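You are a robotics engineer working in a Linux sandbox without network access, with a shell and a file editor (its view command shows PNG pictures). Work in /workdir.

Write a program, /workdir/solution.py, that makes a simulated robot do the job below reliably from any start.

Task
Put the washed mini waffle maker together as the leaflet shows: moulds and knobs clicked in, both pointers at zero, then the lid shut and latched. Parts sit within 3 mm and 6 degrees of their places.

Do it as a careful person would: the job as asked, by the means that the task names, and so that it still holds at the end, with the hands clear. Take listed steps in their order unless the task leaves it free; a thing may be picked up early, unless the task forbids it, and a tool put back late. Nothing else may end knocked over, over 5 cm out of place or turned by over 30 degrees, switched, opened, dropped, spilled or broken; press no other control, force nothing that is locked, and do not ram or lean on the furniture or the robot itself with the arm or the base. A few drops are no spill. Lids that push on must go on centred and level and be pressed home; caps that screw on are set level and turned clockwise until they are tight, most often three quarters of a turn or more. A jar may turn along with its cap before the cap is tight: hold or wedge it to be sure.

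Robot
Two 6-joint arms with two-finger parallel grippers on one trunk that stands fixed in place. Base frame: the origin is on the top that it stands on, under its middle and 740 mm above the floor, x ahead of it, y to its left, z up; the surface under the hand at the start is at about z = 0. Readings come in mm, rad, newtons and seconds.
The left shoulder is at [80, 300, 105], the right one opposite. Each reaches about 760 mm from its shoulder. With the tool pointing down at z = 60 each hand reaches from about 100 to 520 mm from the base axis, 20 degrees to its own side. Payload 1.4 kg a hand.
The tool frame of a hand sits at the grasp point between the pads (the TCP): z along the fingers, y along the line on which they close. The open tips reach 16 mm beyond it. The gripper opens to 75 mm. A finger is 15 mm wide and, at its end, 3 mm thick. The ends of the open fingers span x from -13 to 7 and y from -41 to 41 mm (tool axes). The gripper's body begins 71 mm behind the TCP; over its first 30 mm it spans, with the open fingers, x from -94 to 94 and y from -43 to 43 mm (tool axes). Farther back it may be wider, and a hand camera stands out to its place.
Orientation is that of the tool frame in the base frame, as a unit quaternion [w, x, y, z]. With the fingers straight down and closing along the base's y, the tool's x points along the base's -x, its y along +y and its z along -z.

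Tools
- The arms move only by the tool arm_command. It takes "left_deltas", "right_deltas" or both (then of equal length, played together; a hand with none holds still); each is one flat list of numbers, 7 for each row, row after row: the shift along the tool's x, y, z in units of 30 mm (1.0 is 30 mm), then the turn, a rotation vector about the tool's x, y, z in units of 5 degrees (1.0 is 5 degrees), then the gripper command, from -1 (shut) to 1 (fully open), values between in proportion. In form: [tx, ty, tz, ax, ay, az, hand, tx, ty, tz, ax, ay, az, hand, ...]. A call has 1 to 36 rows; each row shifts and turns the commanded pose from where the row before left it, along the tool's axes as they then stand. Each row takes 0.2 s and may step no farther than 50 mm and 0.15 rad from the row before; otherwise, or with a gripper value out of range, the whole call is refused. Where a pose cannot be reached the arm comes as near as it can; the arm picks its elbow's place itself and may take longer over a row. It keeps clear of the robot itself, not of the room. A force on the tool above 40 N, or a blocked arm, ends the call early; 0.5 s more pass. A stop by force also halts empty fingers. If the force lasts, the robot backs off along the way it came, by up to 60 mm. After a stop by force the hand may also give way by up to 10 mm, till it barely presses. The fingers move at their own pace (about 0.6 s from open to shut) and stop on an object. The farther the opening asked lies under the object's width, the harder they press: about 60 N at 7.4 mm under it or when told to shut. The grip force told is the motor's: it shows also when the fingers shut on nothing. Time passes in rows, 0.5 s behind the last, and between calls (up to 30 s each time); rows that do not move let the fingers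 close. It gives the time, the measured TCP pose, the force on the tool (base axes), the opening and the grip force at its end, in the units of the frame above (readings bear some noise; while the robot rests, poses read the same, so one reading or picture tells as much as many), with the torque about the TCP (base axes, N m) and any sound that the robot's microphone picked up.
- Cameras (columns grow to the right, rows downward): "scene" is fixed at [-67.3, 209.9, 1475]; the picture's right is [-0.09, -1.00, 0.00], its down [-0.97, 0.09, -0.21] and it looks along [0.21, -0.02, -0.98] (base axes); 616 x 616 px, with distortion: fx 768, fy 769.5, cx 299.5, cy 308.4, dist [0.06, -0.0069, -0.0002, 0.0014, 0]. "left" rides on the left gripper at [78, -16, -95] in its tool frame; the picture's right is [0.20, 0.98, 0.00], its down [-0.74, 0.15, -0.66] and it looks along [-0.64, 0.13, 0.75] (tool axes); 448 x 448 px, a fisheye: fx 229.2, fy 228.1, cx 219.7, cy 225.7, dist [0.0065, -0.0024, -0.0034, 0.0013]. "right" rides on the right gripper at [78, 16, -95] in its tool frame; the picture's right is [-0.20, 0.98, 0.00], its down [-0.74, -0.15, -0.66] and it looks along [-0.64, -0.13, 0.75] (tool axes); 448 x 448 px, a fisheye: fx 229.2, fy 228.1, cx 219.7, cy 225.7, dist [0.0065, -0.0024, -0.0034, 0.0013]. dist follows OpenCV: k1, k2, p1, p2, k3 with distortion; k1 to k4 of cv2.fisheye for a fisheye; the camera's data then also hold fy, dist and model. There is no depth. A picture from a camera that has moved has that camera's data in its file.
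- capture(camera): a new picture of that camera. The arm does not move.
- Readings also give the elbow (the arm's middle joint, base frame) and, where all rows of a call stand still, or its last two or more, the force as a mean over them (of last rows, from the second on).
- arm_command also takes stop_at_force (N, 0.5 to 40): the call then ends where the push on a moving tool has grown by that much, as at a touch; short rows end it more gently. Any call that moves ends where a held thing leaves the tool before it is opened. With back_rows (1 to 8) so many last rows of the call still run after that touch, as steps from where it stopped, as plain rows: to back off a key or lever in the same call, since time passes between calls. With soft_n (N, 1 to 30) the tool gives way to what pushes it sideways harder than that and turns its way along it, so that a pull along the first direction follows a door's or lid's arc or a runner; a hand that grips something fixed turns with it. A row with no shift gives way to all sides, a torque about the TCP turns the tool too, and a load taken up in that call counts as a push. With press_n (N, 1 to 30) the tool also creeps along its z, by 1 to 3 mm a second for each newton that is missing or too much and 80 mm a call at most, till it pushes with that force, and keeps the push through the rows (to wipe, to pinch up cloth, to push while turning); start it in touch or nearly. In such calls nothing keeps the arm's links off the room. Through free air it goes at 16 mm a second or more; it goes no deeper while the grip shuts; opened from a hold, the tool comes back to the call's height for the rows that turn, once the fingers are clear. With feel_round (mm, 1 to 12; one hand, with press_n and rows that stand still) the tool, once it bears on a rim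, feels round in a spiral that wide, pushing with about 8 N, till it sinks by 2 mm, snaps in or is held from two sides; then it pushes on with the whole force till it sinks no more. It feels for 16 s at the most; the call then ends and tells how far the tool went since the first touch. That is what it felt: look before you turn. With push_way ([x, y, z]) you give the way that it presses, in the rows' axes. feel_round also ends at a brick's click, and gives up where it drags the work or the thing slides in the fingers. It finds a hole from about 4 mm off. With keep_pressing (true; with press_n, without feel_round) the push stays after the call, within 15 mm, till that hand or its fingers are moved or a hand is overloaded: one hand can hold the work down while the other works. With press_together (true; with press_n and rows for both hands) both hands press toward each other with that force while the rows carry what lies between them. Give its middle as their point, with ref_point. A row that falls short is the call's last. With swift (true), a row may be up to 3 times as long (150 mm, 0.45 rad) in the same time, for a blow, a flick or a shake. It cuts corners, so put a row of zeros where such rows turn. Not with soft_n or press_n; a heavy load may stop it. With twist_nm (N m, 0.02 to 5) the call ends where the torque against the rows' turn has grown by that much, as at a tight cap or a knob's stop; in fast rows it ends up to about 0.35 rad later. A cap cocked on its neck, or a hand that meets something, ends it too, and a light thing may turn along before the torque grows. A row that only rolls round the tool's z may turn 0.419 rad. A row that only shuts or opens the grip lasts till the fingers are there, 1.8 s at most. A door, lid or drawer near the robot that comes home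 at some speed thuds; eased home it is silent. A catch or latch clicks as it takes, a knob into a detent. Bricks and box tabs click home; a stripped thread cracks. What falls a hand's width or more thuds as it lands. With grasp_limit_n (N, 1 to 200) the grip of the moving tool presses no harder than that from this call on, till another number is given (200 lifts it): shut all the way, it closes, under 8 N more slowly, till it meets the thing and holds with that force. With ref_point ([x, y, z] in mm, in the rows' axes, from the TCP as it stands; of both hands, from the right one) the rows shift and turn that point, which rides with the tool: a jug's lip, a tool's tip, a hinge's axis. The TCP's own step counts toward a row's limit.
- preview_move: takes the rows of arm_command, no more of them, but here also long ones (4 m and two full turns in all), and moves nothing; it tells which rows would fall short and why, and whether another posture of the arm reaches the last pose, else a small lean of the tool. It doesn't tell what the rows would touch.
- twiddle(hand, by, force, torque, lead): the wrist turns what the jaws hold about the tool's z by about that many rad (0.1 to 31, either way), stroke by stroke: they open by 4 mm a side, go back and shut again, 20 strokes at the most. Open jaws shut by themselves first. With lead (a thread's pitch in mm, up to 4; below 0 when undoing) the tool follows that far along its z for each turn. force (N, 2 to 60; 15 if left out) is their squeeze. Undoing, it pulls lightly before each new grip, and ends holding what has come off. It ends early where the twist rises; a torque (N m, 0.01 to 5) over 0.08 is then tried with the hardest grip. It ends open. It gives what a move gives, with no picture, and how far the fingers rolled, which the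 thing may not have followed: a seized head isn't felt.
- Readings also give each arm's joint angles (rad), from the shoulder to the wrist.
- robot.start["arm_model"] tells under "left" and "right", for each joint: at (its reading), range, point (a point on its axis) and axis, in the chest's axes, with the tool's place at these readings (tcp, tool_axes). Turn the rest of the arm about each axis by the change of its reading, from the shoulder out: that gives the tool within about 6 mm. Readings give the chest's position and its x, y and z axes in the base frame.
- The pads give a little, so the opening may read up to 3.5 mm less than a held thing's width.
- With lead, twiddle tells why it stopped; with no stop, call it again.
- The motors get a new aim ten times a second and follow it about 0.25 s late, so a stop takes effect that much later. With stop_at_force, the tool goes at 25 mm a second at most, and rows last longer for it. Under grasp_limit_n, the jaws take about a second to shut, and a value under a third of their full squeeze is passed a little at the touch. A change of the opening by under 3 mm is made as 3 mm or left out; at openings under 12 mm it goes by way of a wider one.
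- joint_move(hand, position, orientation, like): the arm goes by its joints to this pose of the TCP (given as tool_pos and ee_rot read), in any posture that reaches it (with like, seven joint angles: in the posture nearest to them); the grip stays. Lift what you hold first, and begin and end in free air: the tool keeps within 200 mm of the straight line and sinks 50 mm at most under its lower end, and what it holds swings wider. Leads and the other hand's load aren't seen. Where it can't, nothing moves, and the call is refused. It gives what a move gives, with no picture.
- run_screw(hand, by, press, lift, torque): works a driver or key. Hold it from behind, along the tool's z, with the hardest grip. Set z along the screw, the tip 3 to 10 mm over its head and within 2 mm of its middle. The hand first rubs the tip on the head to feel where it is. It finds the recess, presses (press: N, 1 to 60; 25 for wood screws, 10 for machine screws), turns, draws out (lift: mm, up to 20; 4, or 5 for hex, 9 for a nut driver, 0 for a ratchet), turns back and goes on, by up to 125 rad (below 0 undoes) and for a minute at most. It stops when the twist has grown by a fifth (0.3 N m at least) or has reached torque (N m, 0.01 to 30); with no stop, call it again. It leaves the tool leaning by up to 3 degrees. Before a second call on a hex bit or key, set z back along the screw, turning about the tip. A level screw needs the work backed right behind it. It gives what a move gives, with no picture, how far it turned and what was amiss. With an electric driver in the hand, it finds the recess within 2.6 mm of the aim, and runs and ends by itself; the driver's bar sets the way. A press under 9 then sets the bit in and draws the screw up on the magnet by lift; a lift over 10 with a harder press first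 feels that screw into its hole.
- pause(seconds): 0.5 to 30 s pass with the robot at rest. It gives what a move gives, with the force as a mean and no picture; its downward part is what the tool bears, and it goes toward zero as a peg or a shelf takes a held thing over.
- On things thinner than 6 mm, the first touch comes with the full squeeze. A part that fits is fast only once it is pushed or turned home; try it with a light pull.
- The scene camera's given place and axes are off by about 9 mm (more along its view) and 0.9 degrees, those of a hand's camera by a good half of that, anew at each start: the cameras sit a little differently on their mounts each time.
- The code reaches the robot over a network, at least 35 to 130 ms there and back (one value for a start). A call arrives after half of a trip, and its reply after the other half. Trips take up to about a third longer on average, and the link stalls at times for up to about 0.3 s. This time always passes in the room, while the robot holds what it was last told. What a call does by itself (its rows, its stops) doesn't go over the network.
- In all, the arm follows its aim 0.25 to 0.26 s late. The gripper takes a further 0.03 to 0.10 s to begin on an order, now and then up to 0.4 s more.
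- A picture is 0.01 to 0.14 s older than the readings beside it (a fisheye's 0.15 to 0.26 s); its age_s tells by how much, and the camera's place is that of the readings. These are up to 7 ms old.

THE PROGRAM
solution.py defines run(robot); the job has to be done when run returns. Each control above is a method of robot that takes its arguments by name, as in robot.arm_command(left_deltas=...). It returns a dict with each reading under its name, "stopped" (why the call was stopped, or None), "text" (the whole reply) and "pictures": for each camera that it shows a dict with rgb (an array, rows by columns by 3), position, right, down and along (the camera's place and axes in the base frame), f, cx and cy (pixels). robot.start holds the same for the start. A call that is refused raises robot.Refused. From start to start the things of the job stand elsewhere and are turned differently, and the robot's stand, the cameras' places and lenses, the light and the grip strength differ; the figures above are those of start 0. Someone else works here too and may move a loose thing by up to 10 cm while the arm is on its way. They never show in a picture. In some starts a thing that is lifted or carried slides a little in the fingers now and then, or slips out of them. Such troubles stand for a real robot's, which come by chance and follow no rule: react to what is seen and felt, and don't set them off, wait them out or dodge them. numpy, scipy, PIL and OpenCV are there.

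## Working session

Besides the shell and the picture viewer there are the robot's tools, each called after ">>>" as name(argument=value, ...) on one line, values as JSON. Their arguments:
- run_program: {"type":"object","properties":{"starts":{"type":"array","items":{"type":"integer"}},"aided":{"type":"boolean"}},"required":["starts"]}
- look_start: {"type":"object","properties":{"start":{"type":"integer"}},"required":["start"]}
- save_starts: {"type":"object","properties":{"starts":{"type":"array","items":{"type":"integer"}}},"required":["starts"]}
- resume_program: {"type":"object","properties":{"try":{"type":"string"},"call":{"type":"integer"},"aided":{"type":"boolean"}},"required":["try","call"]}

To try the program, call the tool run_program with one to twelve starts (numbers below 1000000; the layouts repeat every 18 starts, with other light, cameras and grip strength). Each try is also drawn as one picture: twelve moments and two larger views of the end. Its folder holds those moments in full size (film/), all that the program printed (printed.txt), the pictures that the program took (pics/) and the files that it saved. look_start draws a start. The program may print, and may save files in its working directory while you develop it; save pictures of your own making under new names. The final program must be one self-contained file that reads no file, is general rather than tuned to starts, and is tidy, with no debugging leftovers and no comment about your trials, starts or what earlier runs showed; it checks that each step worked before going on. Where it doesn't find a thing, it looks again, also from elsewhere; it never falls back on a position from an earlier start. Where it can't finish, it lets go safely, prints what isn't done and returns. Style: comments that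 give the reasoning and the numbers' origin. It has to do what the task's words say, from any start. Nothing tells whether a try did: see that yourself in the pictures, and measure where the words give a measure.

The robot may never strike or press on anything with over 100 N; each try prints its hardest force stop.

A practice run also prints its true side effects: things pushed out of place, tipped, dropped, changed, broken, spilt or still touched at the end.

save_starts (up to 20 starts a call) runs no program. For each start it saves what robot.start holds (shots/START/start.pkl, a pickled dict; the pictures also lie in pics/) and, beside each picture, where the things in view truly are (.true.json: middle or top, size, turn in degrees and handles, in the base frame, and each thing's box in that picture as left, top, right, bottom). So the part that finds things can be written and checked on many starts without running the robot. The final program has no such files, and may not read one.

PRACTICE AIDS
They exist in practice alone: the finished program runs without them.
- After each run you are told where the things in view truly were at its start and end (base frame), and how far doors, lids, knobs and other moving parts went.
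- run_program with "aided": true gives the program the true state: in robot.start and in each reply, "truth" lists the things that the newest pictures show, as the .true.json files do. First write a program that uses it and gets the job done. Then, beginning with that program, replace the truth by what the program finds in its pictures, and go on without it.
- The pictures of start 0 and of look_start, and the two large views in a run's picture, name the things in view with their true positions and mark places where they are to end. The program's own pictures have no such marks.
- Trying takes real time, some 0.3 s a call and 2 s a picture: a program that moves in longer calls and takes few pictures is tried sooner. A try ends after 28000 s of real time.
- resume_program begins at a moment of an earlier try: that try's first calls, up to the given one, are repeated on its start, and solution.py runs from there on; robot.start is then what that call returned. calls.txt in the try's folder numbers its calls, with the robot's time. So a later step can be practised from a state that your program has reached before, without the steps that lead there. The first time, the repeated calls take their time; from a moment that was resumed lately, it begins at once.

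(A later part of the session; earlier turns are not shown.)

```bash
cd /workdir && ls -la && ls src dev runs && wc -l src/*.py dev/*.py
```

```text
total 84
drwxr-xr-x 10 agent agent  4096 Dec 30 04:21 .
drwxr-xr-x 22 root  root   4096 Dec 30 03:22 ..
drwxr-xr-x  2 agent agent  4096 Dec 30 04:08 __pycache__
-rw-r--r--  1 agent agent 34808 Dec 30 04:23 core.py
drwxr-xr-x  3 agent agent  4096 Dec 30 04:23 dev
drwxr-xr-x  2 agent agent  4096 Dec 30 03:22 pics
drwxr-xr-x 33 agent agent  4096 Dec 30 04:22 runs
drwxr-xr-x 20 agent agent  4096 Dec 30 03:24 shots
-rw-r--r--  1 agent agent   570 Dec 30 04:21 solution.py
drwxr-xr-x  2 agent agent  4096 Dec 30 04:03 src
drwxr-xr-x  3 agent agent  4096 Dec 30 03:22 start0
drwxr-xr-x  2 agent agent  4096 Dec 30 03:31 v
dev:
__pycache__
a1.pkl
a2.pkl
aba.py
aba2.py
aba3.py
aba4.py
aba5.py
ba.py
ba2.py
build.py
c0.pkl
c1.pkl
crop.py
edge.py
g1.pkl
gba.py
kin.py
m.py
mont.py
p1.pkl
plot.py
show.py
t1.py
t10.py
t11.py
t12.py
t13.py
t14.py
t15.py
t16.py
t17.py
t18.py
t19.py
t2.py
t3.py
t4.py
t5.py
t6.py
t7.py
t8.py
t9.py
u.py
vis.py
x.py

runs:
002_start1
003_start1
004_start1
005_start1
006_start0
006_start2
006_start3
006_start5
006_start6
006_start9
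007_start0
007_start4
008_start0
009_start0
009_start10
009_start4
009_start7
010_start0
011_start0
012_start0
013_start18
013_start19
013_start20
013_start21
013_start23
013_start24
013_start27
013_start29
013_start30
013_start34
014_start0

src:
10_geometry.py
20_arm.py
30_vision.py
40_maker.py
50_parts.py
   73 src/10_geometry.py
  224 src/20_arm.py
  187 src/30_vision.py
  115 src/40_maker.py
  106 src/50_parts.py
   32 dev/aba.py
   24 dev/aba2.py
   52 dev/aba3.py
   36 dev/aba4.py
   15 dev/aba5.py
   51 dev/ba.py
   44 dev/ba2.py
    4 dev/build.py
   12 dev/crop.py
   40 dev/edge.py
   82 dev/gba.py
   62 dev/kin.py
   14 dev/m.py
   12 dev/mont.py
   12 dev/plot.py
    7 dev/show.py
   18 dev/t1.py
   30 dev/t10.py
    9 dev/t11.py
   11 dev/t12.py
    8 dev/t13.py
   17 dev/t14.py
   24 dev/t15.py
   14 dev/t16.py
   13 dev/t17.py
   11 dev/t18.py
   10 dev/t19.py
    8 dev/t2.py
   13 dev/t3.py
    9 dev/t4.py
   14 dev/t5.py
   10 dev/t6.py
   26 dev/t7.py
   13 dev/t8.py
   62 dev/t9.py
   30 dev/u.py
   39 dev/vis.py
   91 dev/x.py
 1684 total
```

```bash
cd /workdir && cat src/10_geometry.py src/20_arm.py
```

```text
import cv2
import numpy as np
from scipy.ndimage import gaussian_filter1d
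from scipy.optimize import least_squares
from scipy.spatial.transform import Rotation


class Trouble(Exception):
    """A step did not work; the text says what was seen or felt."""


# --------------------------------------------------------------------------- geometry
# Poses are 4x4 matrices. Lengths are in mm; angles are in degrees unless marked as rad.

def rot(vector):
    """Rotation matrix of a rotation vector (rad)."""
    return cv2.Rodrigues(np.asarray(vector, float).reshape(3, 1))[0]


def frame(turn=np.eye(3), place=(0, 0, 0)):
    pose = np.eye(4)
    pose[:3, :3], pose[:3, 3] = turn, place
    return pose


def shift(x=0.0, y=0.0, z=0.0):
    return frame(place=(x, y, z))


def spin(x=0.0, y=0.0, z=0.0):
    return frame(rot(np.radians([x, y, z])))


def inv(pose):
    return frame(pose[:3, :3].T, -pose[:3, :3].T @ pose[:3, 3])


def carry(pose, points):
    return np.asarray(points, float) @ pose[:3, :3].T + pose[:3, 3]


def from_six(six):
    """Pose from a shift and a rotation vector (rad)."""
    return frame(rot(six[3:]), six[:3])


def to_six(pose):
    return np.r_[pose[:3, 3], Rotation.from_matrix(pose[:3, :3]).as_rotvec()]


def yaw_of(pose):
    return np.degrees(np.arctan2(pose[1, 0], pose[0, 0]))


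def wrap(angle, period=360.0):
    return (angle + period / 2) % period - period / 2


def flat(x, y, yaw=0.0, z=0.0):
    """Pose of a thing that stands level."""
    return shift(x, y, z) @ spin(z=yaw)


def gap(a, b):
    """Level distance between two poses."""
    return float(np.hypot(*(a[:2, 3] - b[:2, 3])))


def tool_down(place, yaw=0.0, pitch=0.0):
    """Tool pose with the fingers down, swung forward by pitch toward the heading yaw.
    The hand's camera then sits behind the fingers and looks along the heading."""
    return flat(place[0], place[1], yaw, place[2]) @ spin(y=180 - pitch)


# --------------------------------------------------------------------------- the arms

JOINTS = [0, 1, 3, 4, 5, 6]     # the readings list seven angles; the third is not a joint
# Friction lets each joint rest up to this far behind its command (rad). A joint that is always
# eased in from the same side lags by the same amount, so the tool repeats to about 0.5 mm.
# The elbow comes from the other side than the shoulder: their lags then cancel at the tool.
APPROACH = np.array([1, 1, -1, 1, 1, 1])
DEAD_BAND = np.array([0.006, 0.024, 0.013, 0.019, 0.016, 0.016])
BACK_OFF = -APPROACH * np.array([0.020, 0.060, 0.045, 0.050, 0.045, 0.045])
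EASE = (0.6, 0.3, 0.13, 0.05, 0.015, 0.0)
STRAIGHT_ELBOW = 0.42           # rad; the arm is stretched out at 0.24
MIRROR = np.diag([1.0, -1.0, 1.0, 1.0])
LEFT_MOUNT = frame(rot(np.radians([-34.4, -28.0, 74.8])), (78, -16, -95.5))
MOUNT = {"left": LEFT_MOUNT, "right": MIRROR @ LEFT_MOUNT @ np.diag([-1.0, 1.0, 1.0, 1.0])}


class Kinematics:
    """The arm as its motors see it, from robot.start["arm_model"]."""

    def __init__(self, model, chest):
        self.rest = np.array(model["at"])[JOINTS]
        self.limits = np.array(model["range"])[JOINTS]
        self.limits[2, 0] = STRAIGHT_ELBOW
        self.points = np.array(model["point"])[JOINTS] + chest
        axes = np.array(model["axis"])[JOINTS]
        self.axes = axes / np.linalg.norm(axes, axis=1, keepdims=True)
        u, _, vt = np.linalg.svd(np.array(model["tool_axes"]).T)
        self.tool = frame(u @ vt, np.array(model["tcp"]) + chest)

    def forward(self, q, jacobian=False):
        turn, place = np.eye(3), np.zeros(3)
        axes, points = np.zeros((6, 3)), np.zeros((6, 3))
        for i in range(6):
            axes[i], points[i] = turn @ self.axes[i], turn @ self.points[i] + place
            turn = turn @ rot(self.axes[i] * (q[i] - self.rest[i]))
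            place = points[i] - turn @ self.points[i]
        pose = frame(turn, place) @ self.tool
        if jacobian:
            return pose, np.vstack([np.cross(axes, pose[:3, 3] - points).T, axes.T])
        return pose

    def inverse(self, pose, q):
        """Joint angles near q that give the pose, or None."""
        weight = np.array([1, 1, 1, 200, 200, 200.0])       # 200 mm: the wrist's length
        for _ in range(40):
            now, jacobian = self.forward(q, True)
            turn = Rotation.from_matrix(pose[:3, :3] @ now[:3, :3].T).as_rotvec()
            error = np.r_[pose[:3, 3] - now[:3, 3], turn] * weight
            if np.abs(error).max() < 0.01:
                return q
            jacobian *= weight[:, None]
            step = np.linalg.solve(jacobian.T @ jacobian + 4 * np.eye(6), jacobian.T @ error)
            q = q + step * min(1.0, 0.4 / np.abs(step).max())
            q[2] = max(q[2], 0.27)                          # keep the elbow up
        return None

    def room(self, q):
        """Least distance of a joint from its limit (rad)."""
        return min((q - self.limits[:, 0]).min(), (self.limits[:, 1] - q).min())


class Arm:
    """One arm with its gripper and camera.

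    The motors' readings are off by a constant for each joint and a small lean of the base, and
    the camera is off on its mount. These are measured from pictures; every pose that goes in or
    out of this class is a true one.
    """

    def __init__(self, robot, hand):
        self.robot, self.hand = robot, hand
        self.kin = Kinematics(robot.start["arm_model"][hand], np.array(robot.start["chest position"]))
        self.foot = self.kin.points[0, :2]
        self.offsets, self.base, self.mount = np.zeros(6), np.eye(4), MOUNT[hand]
        self.lag = APPROACH * DEAD_BAND
        self.opening = 75.0
        self.q = self.kin.rest
        self.aim = self.q_aim = None        # the command, which rows are relative to
        self.read(robot.start)

    # ---- model

    def model(self, q):
        return self.base @ self.kin.forward(q + self.offsets)

    @property
    def pose(self):
        return self.model(self.q)

    def joints(self, pose, margin=0.07):
        """Joint angles for a true pose, or None. The margin leaves room for BACK_OFF."""
        guess = self.kin.rest.copy()
        way = pose[:2, 3] - self.foot
        guess[0] = -np.arctan2(way[1], way[0])
        guess[5] = np.radians(wrap(np.degrees(guess[0] + np.arctan2(-pose[0, 1], pose[1, 1]))))
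        q = self.kin.inverse(inv(self.base) @ pose, guess)
        if q is None or self.kin.room(q - self.offsets) < margin:
            return None
        return q - self.offsets

    def above(self, q, height):
        """Joint angles that lie this high over q and from which shoulder and elbow alone, each
        going its APPROACH way, bring the tool straight down to q."""
        for _ in range(4):
            pose, jacobian = self.kin.forward(q + self.offsets, True)
            way = pose[:2, 3] - self.foot
            out = way @ jacobian[:2, 1:3] / np.linalg.norm(way)
            step = np.array([0, -1, np.clip(out[0] / out[1], 0, 0.6), 0, 0, 0])
            q = q + step * height / 4 / (jacobian[2] @ step)
        return q

    # ---- calls to the robot

    def read(self, reply):
        self.reply = reply
        w, x, y, z = reply[self.hand + "_ee_rot"]
        self.reading = frame(Rotation.from_quat([x, y, z, w]).as_matrix(), reply[self.hand + "_tool_pos"])
        angles = np.array(reply[self.hand + "_joint angles"])[JOINTS]
        q = self.kin.inverse(self.reading, angles)      # the tool's place is the steadier reading
        self.q = angles if q is None else q
        self.width = reply[self.hand + "_gripper_width"]
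        self.force = np.array(reply[self.hand + "_wrist_force"])
        return reply

    def sync(self):
        """Make the command known again: stops and presses move it. Needs free air."""
        q = np.clip(self.q, self.kin.limits[:, 0] + 0.01, self.kin.limits[:, 1] - 0.01)
        self.aim, self.q_aim = self.kin.forward(q), q
        x, y, z, w = Rotation.from_matrix(self.aim[:3, :3]).as_quat()
        self.read(self.robot.joint_move(hand=self.hand, position=self.aim[:3, 3].tolist(),
                                        orientation=[float(w), float(x), float(y), float(z)]))

    def send(self, steps, **options):
        """Play steps (shift and rotation vector in the tool's axes) with the present opening."""
        grip = float(np.clip(self.opening / 37.5 - 1, -1, 1))
        rows = [[*(step[:3] / 30).tolist(), *(np.degrees(step[3:]) / 5).tolist(), grip] for step in steps]
        for i in range(0, len(rows), 36):
            reply = self.robot.arm_command(**{self.hand + "_deltas": sum(rows[i:i + 36], [])}, **options)
            self.read(reply)
            if reply["stopped"]:
                self.aim, self.q_aim = self.reading, self.q
                break
        return reply

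    def play(self, path, **options):
        """Command a list of joint angles, a row for each, or more where the step is long."""
        steps = []
        for q in path:
            q = np.clip(q, self.kin.limits[:, 0] + 0.005, self.kin.limits[:, 1] - 0.005)
            six = to_six(inv(self.aim) @ self.kin.forward(q))
            count = int(max(np.linalg.norm(six[:3]) / 42, np.linalg.norm(six[3:]) / 0.13)) + 1
            for between in np.linspace(self.q_aim, q, count + 1)[1:]:
                pose = self.kin.forward(between)
                steps.append(to_six(inv(self.aim) @ pose))
                self.aim = pose
            self.q_aim = q
        return self.send(steps, **options)

    def move(self, path, **options):
        """Play a path through free air."""
        reply = self.play(path, **options)
        if reply["stopped"]:
            raise Trouble("the %s arm was stopped: %s" % (self.hand, reply["stopped"]))
        return reply

    def grip(self, opening, rows=3, **options):
        self.opening = opening
        return self.send(np.zeros((rows, 6)), **options)

    # ---- moves

    def line(self, start, goal, step=12.0):
        """Joint path along a straight line between two true poses."""
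        six = to_six(inv(start) @ goal)
        count = int(max(np.linalg.norm(six[:3]) / step, np.linalg.norm(six[3:]) / 0.1)) + 1
        path = [self.joints(start @ from_six(six * (i + 1) / count), 0.0) for i in range(count)]
        return [q for q in path if q is not None]

    def raised(self, q, height):
        """q lifted to at least this height; where the wrist is at its limit the tool tips up."""
        pose = self.model(q)
        if pose[2, 3] >= height:
            return q
        lifted = shift(z=height - pose[2, 3]) @ pose
        high = self.kin.inverse(inv(self.base) @ lifted, q + self.offsets)
        if high is not None and self.kin.room(high - self.offsets) > 0.01:
            return high - self.offsets
        return self.above(q, height - pose[2, 3])

    def travel(self, goal, height):
        """Path that rises to the height, crosses over and comes down on the joint angles goal."""
        def column(q):
            z = self.model(q)[2, 3]
            return [q] + [self.raised(q, level) for level in np.arange(height, z, -20.0)[::-1]]
        up, down = column(self.q), column(goal)
        count = int(np.abs(down[-1] - up[-1]).max() / 0.09) + 1
        across = [self.raised(q, height) for q in np.linspace(up[-1], down[-1], count + 1)[1:-1]]
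        return up[1:] + across + down[::-1]

    def settle(self, q, tolerance=np.inf, height=None):
        """Come to rest at q from the APPROACH side, learning the lag until the tool is within
        tolerance. With a height, travel there first."""
        for attempt in range(5):
            back = q + BACK_OFF
            path = [(self.q_aim + back) / 2] if height is None or attempt else self.travel(back, height)
            self.move(path + [back, back] + [q + self.lag + (BACK_OFF - self.lag) * e for e in EASE])
            miss = np.linalg.norm(self.pose[:3, 3] - self.model(q)[:3, 3])
            if miss > 25:
                raise Trouble("the %s hand stays %.0f mm from its aim" % (self.hand, miss))
            usual = APPROACH * DEAD_BAND
            self.lag = np.clip(self.lag + 0.7 * (q - self.q), usual - 0.02, usual + 0.02)
            if miss < tolerance * (1 + attempt / 4):
                return

    def descend(self, q, **options):
        """From a settled pose given by above(), go down to q: the other joints stay stuck."""
        start, goal = self.q_aim.copy(), self.q_aim.copy()
        goal[1:3] = (q + self.lag)[1:3]
        return self.play([goal + (start - goal) * e for e in (0.85, 0.65, 0.45) + EASE[1:]], **options)

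    def look(self):
        return View(self, self.robot.capture(camera=self.hand)["pictures"][self.hand])
```

```bash
cd /workdir && cat src/30_vision.py
```

```text
# --------------------------------------------------------------------------- pictures and edges
# There is no depth, but every thing's shape is known. A thing is found by laying short pieces of
# its edges ("marks") over a picture and moving them until they lie on the picture's edges.
# A mark is a row: point (3), direction along the edge (3), direction across it (3), kind, half length.

LINE, BRIGHTER, DARKER, EITHER = 0, 1, -1, 2    # a dark line, or a step toward the "across" side


def edge(start, end, across, kind, spacing=9.0):
    start, end = np.array(start, float), np.array(end, float)
    length = np.linalg.norm(end - start)
    count = max(1, round(length / spacing))
    return np.array([np.r_[start + (end - start) * (i + 0.5) / count, (end - start) / length, across,
                           kind, length / count / 2] for i in range(count)])


def rectangle(half_x, half_y, z, side, kind, corner=2.0, spacing=9.0):
    """The four straight sides; "across" points outward (side 1) or inward (side -1)."""
    x, y = half_x - corner, half_y - corner
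    return np.vstack([edge((s * half_x, -y, z), (s * half_x, y, z), (s * side, 0, 0), kind, spacing)
                      for s in (1, -1)] +
                     [edge((-x, s * half_y, z), (x, s * half_y, z), (0, s * side, 0), kind, spacing)
                      for s in (1, -1)])


def circle(radius, z, side, kind, count=16):
    angles = (np.arange(count) + 0.5) * 2 * np.pi / count
    return np.array([[radius * c, radius * s, z, -s, c, 0, side * c, side * s, 0, kind, 1.5]
                     for c, s in zip(np.cos(angles), np.sin(angles))])


def moved(pose, marks):
    turn = pose[:3, :3].T
    return np.hstack([carry(pose, marks[:, :3]), marks[:, 3:6] @ turn, marks[:, 6:9] @ turn, marks[:, 9:]])


def facing(marks, eye):
    """Sine of the angle under which the eye sees the wall that each mark's "across" stands on."""
    sight = eye - marks[:, :3]
    return (sight * marks[:, 6:9]).sum(1) / np.linalg.norm(sight, axis=1)


# Outline of the left hand's fingers as its camera sees it, in the tool's axes with the fingers
# shut: side, ends of the edge, outward direction, least opening at which it shows.
FINGER_EDGES = [
    (1, (6.2, 22.56, -65.8), (6.09, 22.67, -52.96), (0, 1, 0), 0),
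    (1, (6.37, 21.28, -48.15), (6.97, 5.02, -10.86), (0, 1, 0), 0),
    (1, (7.24, 4.42, -4.47), (7.22, 1.43, 12.13), (0, 1, 0), 0),
    (1, (-50.11, 2.84, -34.51), (-7.18, -0.33, 10.75), (0, -1, 0), 8),
    (1, (6.98, -23.46, -65.38), (6.59, -33.85, -65.48), (0, 0, 1), 55),
    (-1, (4.7, -26.02, -57.76), (4.93, -8.0, -15.08), (0, -1, 0), 0),
    (-1, (4.68, -6.44, -8.86), (4.5, -3.12, 10.0), (0, -1, 0), 0),
    (-1, (-51.64, -1.65, -36.15), (-9.7, 0.91, 10.59), (0, 1, 0), 44),
    (-1, (1.12, -24.05, -63.19), (-25.18, -23.73, -63.36), (0, -1, -0.3), 44)]
FINGER_HULL = np.array([[7, 0, 16], [7, 3, 16], [-3, 0, 16], [-3, 3, 16], [7, 27, -60], [-55, 27, -60],
                        [-55, 0, -40], [7, 0, -70], [7, 27, -72]], float)


class View:
    """A picture of a hand's fisheye camera, with the readings that belong to it."""

    def __init__(self, arm, picture):
        self.arm, self.q, self.width = arm, arm.q.copy(), arm.width
        self.rgb = np.ascontiguousarray(picture["rgb"])
        self.gray = self.rgb.astype(np.float32).mean(2)
        self.focal = np.array([picture["f"], picture["fy"]])
        self.centre = np.array([picture["cx"], picture["cy"]])
        self.dist = picture["dist"]
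        self._free = None

    @property
    def camera(self):
        return self.arm.model(self.q) @ self.arm.mount

    def project(self, camera, points):
        local = (np.asarray(points, float) - camera[:3, 3]) @ camera[:3, :3]
        radius = np.hypot(local[..., 0], local[..., 1]) + 1e-9
        angle = np.arctan2(radius, local[..., 2])
        square, k = np.minimum(angle, 1.4) ** 2, self.dist
        bent = angle * (1 + square * (k[0] + square * (k[1] + square * (k[2] + square * k[3]))))
        return local[..., :2] * (bent / radius)[..., None] * self.focal + self.centre

    @property
    def free(self):
        """Pixels inside the lens's circle that show neither the fingers nor the gripper's body."""
        if self._free is None:
            mask = np.ones(self.gray.shape, np.uint8)
            cv2.circle(mask, tuple(np.round(self.centre).astype(int).tolist()), 252, 0, -1)
            body = [[x, y, z] for x in (-94, 8) for y in (-43, 0, 43) for z in (-68, -150)]
            fingers = [(FINGER_HULL + [0, self.width / 2, 0]) * [1, side, 1] for side in (1, -1)]
            for solid in fingers + [body]:
                outline = cv2.convexHull(self.project(self.arm.mount, solid).astype(np.int32))
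                cv2.fillConvexPoly(mask, outline, 1)
            mask[[0, -1]] = mask[:, [0, -1]] = 1
            self._free = cv2.dilate(mask, np.ones((7, 7), np.uint8)) == 0
        return self._free

    def shows(self, camera, points):
        pixel = np.round(self.project(camera, points)).astype(int).clip(0, len(self.gray) - 1)
        return self.free[pixel[..., 1], pixel[..., 0]]

    def sample(self, image, pixels, how=cv2.INTER_CUBIC):
        grid = pixels.reshape(len(pixels), -1, 2).astype(np.float32)
        values = cv2.remap(image, grid, None, how, borderMode=cv2.BORDER_REPLICATE)
        return values.reshape(pixels.shape[:-1] + image.shape[2:])

    def find_edges(self, camera, marks, reach):
        """For each mark, the best edge of its kind within reach (pixels) across it: its place,
        the direction across in the picture, and its contrast relative to the brightness there."""
        blur, fine = max(0.8, reach / 5), 0.5
        along = marks[:, None, 3:6] * marks[:, 10, None, None] * np.linspace(-0.8, 0.8, 5)[:, None]
        pixels = self.project(camera, marks[:, None, :3] + along)
        across = (pixels[:, 4] - pixels[:, 0])[:, ::-1] * [-1, 1]
        across /= np.linalg.norm(across, axis=1, keepdims=True) + 1e-9
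        side = self.project(camera, marks[:, :3] + marks[:, 6:9] / 2) - pixels[:, 2]
        across *= np.where((side * across).sum(1, keepdims=True) < 0, -1, 1)
        steps = np.arange(-reach - 3, reach + 3.01, fine)
        profile = self.sample(self.gray, pixels[:, :, None] + across[:, None, None] * steps[:, None]).mean(1)
        slope = gaussian_filter1d(profile, blur / fine, order=1) * blur / fine
        bend = gaussian_filter1d(profile, blur / fine, order=2) * (blur / fine) ** 2
        kind = marks[:, 9:10]
        signal = np.where(kind == LINE, bend, np.where(kind == EITHER, np.abs(slope), slope * kind))
        contrast = (signal - (kind == LINE) * np.abs(slope) / 2) / (gaussian_filter1d(profile, 6) + 10)
        peak = (signal >= np.roll(signal, 1, 1)) & (signal > np.roll(signal, -1, 1)) & (np.abs(steps) <= reach)
        merit = np.where(peak, contrast * np.exp(-0.5 * (steps / reach) ** 2), 0)
        row, best = np.arange(len(marks)), merit.argmax(1).clip(1, len(steps) - 2)
        before, top, after = (signal[row, best + i] for i in (-1, 0, 1))
        offset = steps[best] + fine * np.clip((before - after) / np.minimum(2 * (before + after) - 4 * top, -1e-9), -1, 1)
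        return pixels[:, 2] + across * offset[:, None], across, np.where(merit[row, best] > 0, contrast[row, best], 0)


class Fit:
    """A thing's pose after fitting its marks to one or more views.

    sights(pose) lists (view, camera, marks in the thing's own frame). The pose may leave the prior
    by about spread (mm and degrees, in the thing's axes). The search narrows by reaches.
    """

    def __init__(self, sights, prior, spread, reaches, start=None, faint=0.04):
        stiffness = 1 / np.r_[spread[:3], np.radians(spread[3:])] ** 2
        nudges = [from_six(six) for six in np.diag([0.1, 0.1, 0.1, 0.001, 0.001, 0.001])]
        self.pose = prior if start is None else start
        self.share, self.count, self.error = 0.0, 0, np.full(6, np.inf)
        for reach in reaches:
            rows = []
            for view, camera, marks in sights(self.pose):
                if len(marks):
                    local = inv(self.pose) @ camera
                    found, across, contrast = view.find_edges(local, marks, reach)
                    misses = [((view.project(inv(nudge) @ local, marks[:, :3]) - found) * across).sum(1)
                              for nudge in [np.eye(4)] + nudges]
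                    rows.append(np.column_stack([contrast] + misses))
            if not rows:
                return
            rows = np.vstack(rows)
            trust, miss = np.minimum(rows[:, 0] / faint, 1), rows[:, 1]
            slopes = (rows[:, 2:] - miss[:, None]) / [0.1, 0.1, 0.1, 0.001, 0.001, 0.001]
            off, step = to_six(inv(prior) @ self.pose), np.zeros(6)
            for scale in reach * np.array([0.6, 0.4, 0.3, 0.2, 0.2, 0.2]):
                # Cauchy weights: marks that found the wrong edge soon count for nothing.
                weight = trust ** 2 / (1 + ((miss + slopes @ step) / scale) ** 2) / (2 * scale) ** 2
                normal = slopes.T @ (slopes * weight[:, None]) + np.diag(stiffness)
                step = -np.linalg.solve(normal, slopes.T @ (weight * miss) + stiffness * off)
            self.pose = self.pose @ from_six(step)
        self.hits = (np.abs(miss + slopes @ step) < 0.7) & (trust > 0.5)
        self.share, self.count = self.hits.mean(), int(self.hits.sum())
        self.covariance = np.linalg.inv(normal)
        self.error = np.sqrt(np.diag(self.covariance))


def calibrate_mount(arm, views):
    """Where the camera sits on the hand, from the outline of the dark fingers at several openings."""
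    mirror = np.eye(4) if arm.hand == "left" else MIRROR
    nominal = MOUNT[arm.hand]
    # The fitted thing is the hand, in a frame at the nominal camera, where the mount's errors arise.
    sights = [(view, np.eye(4), moved(inv(nominal) @ mirror, np.vstack(
        [moved(shift(y=side * view.width / 2), edge(a, b, out, BRIGHTER, 6.0))
         for side, a, b, out, least in FINGER_EDGES if view.width >= least]))) for view in views]
    fit = Fit(lambda pose: sights, np.eye(4), (6, 6, 6, 0.5, 0.5, 0.5), (25, 15, 8, 4, 3, 2), faint=0.15)
    if fit.share < 0.5:
        raise Trouble("the %s camera does not make out its fingers" % arm.hand)
    arm.mount = nominal @ inv(fit.pose)
    for view in views:
        view._free = None
    return fit
```

```bash
cd /workdir && cat src/40_maker.py src/50_parts.py
```

```text
# --------------------------------------------------------------------------- the maker
# Its frame: origin on the table under the middle of the base's four mould seats, x away from the
# panel, y away from the lid. The sizes were measured from pictures of it.

FLOOR = 38.5                # height of the plates, on which the parts sit
RIM = 3.0                   # height of the rims round the seats
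LID_SEATS = shift(0.5, -183.3, -0.8)
PANEL = 38.6
CORNERS = [(1, 1), (1, -1), (-1, 1), (-1, -1)]


def seat_marks():
    """The walls of the seats' rims, which show as dark lines."""
    z = FLOOR + RIM / 2
    mould = np.vstack([rectangle(27.35, 27.35, z, -1, LINE), rectangle(30.05, 30.05, z, 1, LINE)])
    cup = np.vstack([circle(13.4, z, -1, LINE, 14), circle(15.9, z, 1, LINE, 14)])
    trough = np.vstack([rectangle(11.35, 34.45, z, -1, LINE), rectangle(14.0, 37.05, z, 1, LINE)])
    return np.vstack([moved(shift(35 * x, 35 * y), mould) for x, y in CORNERS] +
                     [moved(LID_SEATS @ shift(35 * x, 35 * y), mould) for x, y in CORNERS] +
                     [moved(shift(84 * x, 57.8 * y), cup) for x, y in CORNERS] +
                     [moved(shift(84 * x), trough) for x in (1, -1)])


SEAT_MARKS = seat_marks()


def maker_sight(view, pose):
    eye = carry(inv(pose), view.camera[:3, 3])
    marks = SEAT_MARKS
    # A wall shows as a line only if it is about half a pixel wide or more.
    wide = facing(marks, eye) * RIM * view.focal[0] / np.linalg.norm(marks[:, :3] - eye, axis=1)
    marks = marks[wide > 0.55]
    return view, view.camera, marks[view.shows(inv(pose) @ view.camera, marks[:, :3])]


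def plan_view(view, camera, centre, half, z, step):
    """Pixels of the points of a level square grid; rows run along x, columns along y."""
    offsets = np.arange(-half, half + step / 2, step)
    x, y = np.meshgrid(centre[0] + offsets, centre[1] + offsets, indexing="ij")
    points = np.stack([x, y, np.full_like(x, z)], -1)
    return points, view.project(camera, points)


def search_maker(view):
    """Find the maker anywhere in a view: match the pattern of its rims, seen from above, then fit."""
    step, half = 2.0, 380
    points, pixels = plan_view(view, view.camera, view.arm.model(view.q)[:2, 3], half, FLOOR, step)
    log = np.log(view.gray + 10)
    lines = np.clip(cv2.morphologyEx(cv2.GaussianBlur(log, (0, 0), 0.7), cv2.MORPH_BLACKHAT, np.ones((5, 5))), 0, 0.25)
    seen = view.shows(view.camera, points)
    plan = view.sample(cv2.GaussianBlur(lines, (0, 0), 0.7), pixels, cv2.INTER_LINEAR) * seen
    weight = cv2.GaussianBlur(seen.astype(np.float32), (0, 0), 6) + 1e-3
    plan = cv2.GaussianBlur((plan - cv2.GaussianBlur(plan, (0, 0), 6) / weight) * seen, (0, 0), 1.5)
    middle, size, guesses = shift(y=-88), 100, []
    for yaw in range(-30, 31, 3):
        for scale in (0.93, 1.0, 1.07):     # the camera's height is not yet known well
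            cells = np.round(carry(spin(z=yaw) @ inv(middle), SEAT_MARKS[:, :3]) * scale / step).astype(int) + size
            pattern = np.zeros((2 * size + 1,) * 2, np.float32)
            np.add.at(pattern, (cells[:, 0], cells[:, 1]), 1)
            score = cv2.matchTemplate(plan, pattern, cv2.TM_CCORR)
            i, j = np.unravel_index(score.argmax(), score.shape)
            eye = view.camera[:3, 3]
            x, y, z = eye + (points[i + size, j + size] - eye) / scale
            guesses.append((score[i, j], flat(x, y, yaw, z - FLOOR) @ inv(middle)))
    guesses.sort(key=lambda guess: -guess[0])
    fits = [Fit(lambda pose: [maker_sight(view, pose)], guess, (20, 20, 20, 5, 5, 5), (10, 6, 4, 3, 2, 2))
            for _, guess in guesses[:12]]
    return max(fits, key=lambda fit: fit.count)


def calibrate_arm(arm, sightings):
    """Joint offsets, lean of the base and the maker's place from (joint angles, camera pose in the
    maker's frame) pairs. The maker stands level on the table, which fixes heights and tilts."""
    foot = shift(*arm.foot)
    # Spread of the unknowns: six joints and two leans (rad), the base's height (mm).
    spread = np.array([0.01, 0.03, 0.03, 0.03, 0.03, 0.08, 0.015, 0.015, 3.0])

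    def misses(values):
        arm.offsets = values[:6]
        arm.base = foot @ from_six(np.r_[0, 0, values[8], values[6:8], 0]) @ inv(foot)
        maker = flat(*values[9:])
        errors = [to_six(inv(maker @ camera @ inv(arm.mount)) @ arm.model(q)) for q, camera in sightings]
        return np.r_[(np.array(errors) / [0.7, 0.7, 0.7, 0.004, 0.004, 0.004]).ravel(), values[:9] / spread]

    q, camera = sightings[0]
    first = arm.model(q) @ arm.mount @ inv(camera)
    best = least_squares(misses, np.r_[np.zeros(9), first[:2, 3], yaw_of(first)], loss="soft_l1",
                         x_scale=np.r_[spread, 5, 5, 1])
    return flat(*best.x[9:]), np.sqrt(np.mean(misses(best.x) ** 2))


def find_wall(views, maker):
    """The side wall's foot as a line y = y0 + slope * x: a step from the bright table to the duller
    wall that lies in the same place in all views, unlike the arm's shadows."""
    nearest = carry(maker, [[104, 77, 0], [-151, 77, 0]])[:, 1].max()
    xs, ys = np.arange(40.0, 500.0, 6.0), np.arange(nearest - 40, nearest + 200, 2.0)
    best = (0.0, nearest + 15, 0.0)
    for slope in np.arange(-0.08, 0.081, 0.01):
        x, y = np.meshgrid(xs, ys, indexing="ij")
        points = np.stack([x, y + slope * (x - maker[0, 3]), np.zeros_like(x)], -1)
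        total, count = np.zeros(len(ys)), np.full(len(ys), 25.0)
        for view in views:
            eye = view.camera[:3, 3]
            over = carry(inv(maker), points + (eye - points) * (FLOOR + 8) / eye[2])
            seen = view.shows(view.camera, points) & (np.linalg.norm(points - eye, axis=2) < 2 * eye[2])
            seen &= (over[..., 1] > 82) | (over[..., 0] < -156)
            light = view.sample(np.log(view.gray + 10), view.project(view.camera, points), cv2.INTER_LINEAR)
            step = -gaussian_filter1d(light, 1.0, order=1)
            total += (np.clip(step, -0.04, 0.04) * seen).sum(0)
            count += seen.sum(0)
        score = total / count * (ys > nearest)
        best = max(best, (score.max(), ys[score.argmax()], slope))
    return best


# --------------------------------------------------------------------------- the parts
# A part's frame: origin in the middle of its underside, z up. A trough is long in y, and a knob's
# pointer lies along x, so that each part is in place when it has its seat's frame.

MOULD_TOP, MOULD_FOOT = (rectangle(26.8, 26.8, z, 1, BRIGHTER, 6, 6) for z in (14, 0))
MOULD_HOLLOW = circle(24.75, 14, 1, BRIGHTER, 28)
MOULD_STUDS = np.vstack([moved(shift(x, y), rectangle(2.4, 2.4, 11.9, 1, DARKER, 0.6))
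                         for x in (-18, -6, 6, 18) for y in (-18, -6, 6, 18) if abs(x) + abs(y) < 30])
TROUGH_MOUTH = rectangle(9.85, 33.05, 15, 1, BRIGHTER, 3, 4)
CUP_MOUTH = circle(11.75, 16, 1, BRIGHTER, 24)
KNOB_TOP, KNOB_FOOT = circle(13.15, 17.1, 1, EITHER, 24), circle(13.5, 0, 1, EITHER, 24)
KNOB_POINTER = np.vstack([edge((1.5, 1.45 * s, 18.2), (12, 1.45 * s, 18.2), (0, s, 0), BRIGHTER, 2.5)
                          for s in (1, -1)])


def mould_marks(eye):
    """A mould is darker than what is round it, and its walls are darker than its top."""
    top, wall = MOULD_TOP.copy(), facing(MOULD_TOP, eye)
    top[wall > 0, 9] = DARKER
    outward = np.hstack([MOULD_STUDS[:, :6], MOULD_STUDS[:, :3] * [1, 1, 0] / 18])
    studs = (facing(MOULD_STUDS, eye) > 0.25) & (facing(outward, eye) < 0.3)
    return np.vstack([top[(wall < 0) | (wall > 0.2)], MOULD_FOOT[wall > 0.05],
                      MOULD_HOLLOW[facing(MOULD_HOLLOW, eye) < -0.1], MOULD_STUDS[studs]])


def knob_marks(eye):
    return np.vstack([KNOB_TOP, KNOB_FOOT[facing(KNOB_FOOT, eye) > 0.2], KNOB_POINTER])


class Kind:
    def __init__(self, name, half, height, period, marks):
        self.name, self.half, self.height, self.period, self.marks = name, np.array(half), height, period, marks


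MOULD = Kind("mould", (27, 27), 14, 90, mould_marks)
TROUGH = Kind("drip trough", (11, 34), 15, 180, lambda eye: TROUGH_MOUTH)
CUP = Kind("corner cup", (13, 13), 16, 0, lambda eye: CUP_MOUTH)
HEAT = Kind("heat knob", (13.5, 13.5), 18, 360, knob_marks)
TIMER = Kind("timer knob", (13.5, 13.5), 18, 360, knob_marks)


def part_sight(view, camera, kind, pose):
    local = inv(pose) @ camera
    marks = kind.marks(local[:3, 3])
    return view, camera, marks[view.shows(local, marks[:, :3])]


def fit_part(view, kind, guess, reaches=(5, 3, 2, 2), sink=1.5):
    """Fit a part that stands on the table; sink is the doubt (mm) about the table's height."""
    camera = view.camera
    spread = (8, 8, sink, 0.3, 0.3, 10 if kind.period else 0.1)
    return Fit(lambda pose: [part_sight(view, camera, kind, pose)], guess, spread, reaches)


def colours(view, camera, pose, points):
    return view.sample(view.rgb, view.project(camera, carry(pose, points))[None], cv2.INTER_LINEAR)[0].astype(float)


def pointer_of(view, camera, pose):
    """Direction of the darkest ray on a knob's top, its darkness against the rest of the top,
    how even that rest is, and its colour."""
    angles = np.radians(np.arange(0, 360, 5))
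    rays = np.array([[r * np.cos(a), r * np.sin(a), 18] for a in angles for r in (4, 6, 8, 10)])
    rgb = colours(view, camera, pose, rays)
    light = np.log(rgb.max(1) + 10).reshape(len(angles), -1)
    best = light.mean(1).argmin()
    rest = np.abs(wrap(np.degrees(angles - angles[best]))) > 40
    return (np.degrees(angles[best]), np.median(np.median(light[rest], 0) - light[best]), light[rest].std(),
            np.median(rgb, 0))


def candidates(view):
    """Places where the edges seen from above resemble a part's top: (kind, pose, score)."""
    camera, step = view.camera, 1.5
    points, pixels = plan_view(view, camera, camera[:2, 3], 1.7 * (camera[2, 3] - 15), 15, step)
    plan = cv2.GaussianBlur(view.sample(np.log(view.gray + 10), pixels, cv2.INTER_LINEAR), (0, 0), 0.7)
    seen = view.shows(camera, points)
    gx, gy = np.gradient(plan)
    size = np.hypot(gx, gy) + 1e-6
    # Every clear edge counts alike, however strong: shadows and glints change contrast a lot.
    strength = seen / (size + 0.025)
    signed = [gx * strength, gy * strength]
    unsigned = [(gx * gx - gy * gy) / size * strength, 2 * gx * gy / size * strength]
    shapes = [(MOULD, 10, np.vstack([rectangle(27, 27, 0, 1, 0, 5, 1.5), circle(24.2, 0, 1, 0, 100)]), 0.25),
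              (TROUGH, 6, rectangle(10.2, 33.2, 0, 1, 0, 2, 1.5), 0.4),
              (CUP, 1, circle(12.1, 0, 1, 0, 100), 0.4), (TIMER, 360, circle(13.3, 0, 1, 0, 100), 0.25)]
    found = []
    for kind, turn, outline, least in shapes:
        yaws, scores = range(0, max(kind.period, 1), turn), []
        for yaw in yaws:
            marks = moved(spin(z=yaw), outline)
            reach = int(np.hypot(*kind.half) / step) + 2
            cells, (nx, ny) = np.round(marks[:, :2] / step).astype(int) + reach, marks[:, 6:8].T
            pairs = zip(unsigned, (nx * nx - ny * ny, 2 * nx * ny)) if kind is TIMER else zip(signed, (nx, ny))
            score = 0
            for image, values in pairs:
                pattern = np.zeros((2 * reach + 1,) * 2, np.float32)
                np.add.at(pattern, (cells[:, 0], cells[:, 1]), values / len(marks))
                score = score + cv2.filter2D(image.astype(np.float32), -1, pattern)
            scores.append(score)
        best, which = np.max(scores, 0), np.argmax(scores, 0)
        for i, j in np.argwhere((best > least) & (best == cv2.dilate(best, np.ones((13, 13))))):
            found.append((kind, flat(*points[i, j, :2], yaws[which[i, j]]), best[i, j]))
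    return found
```

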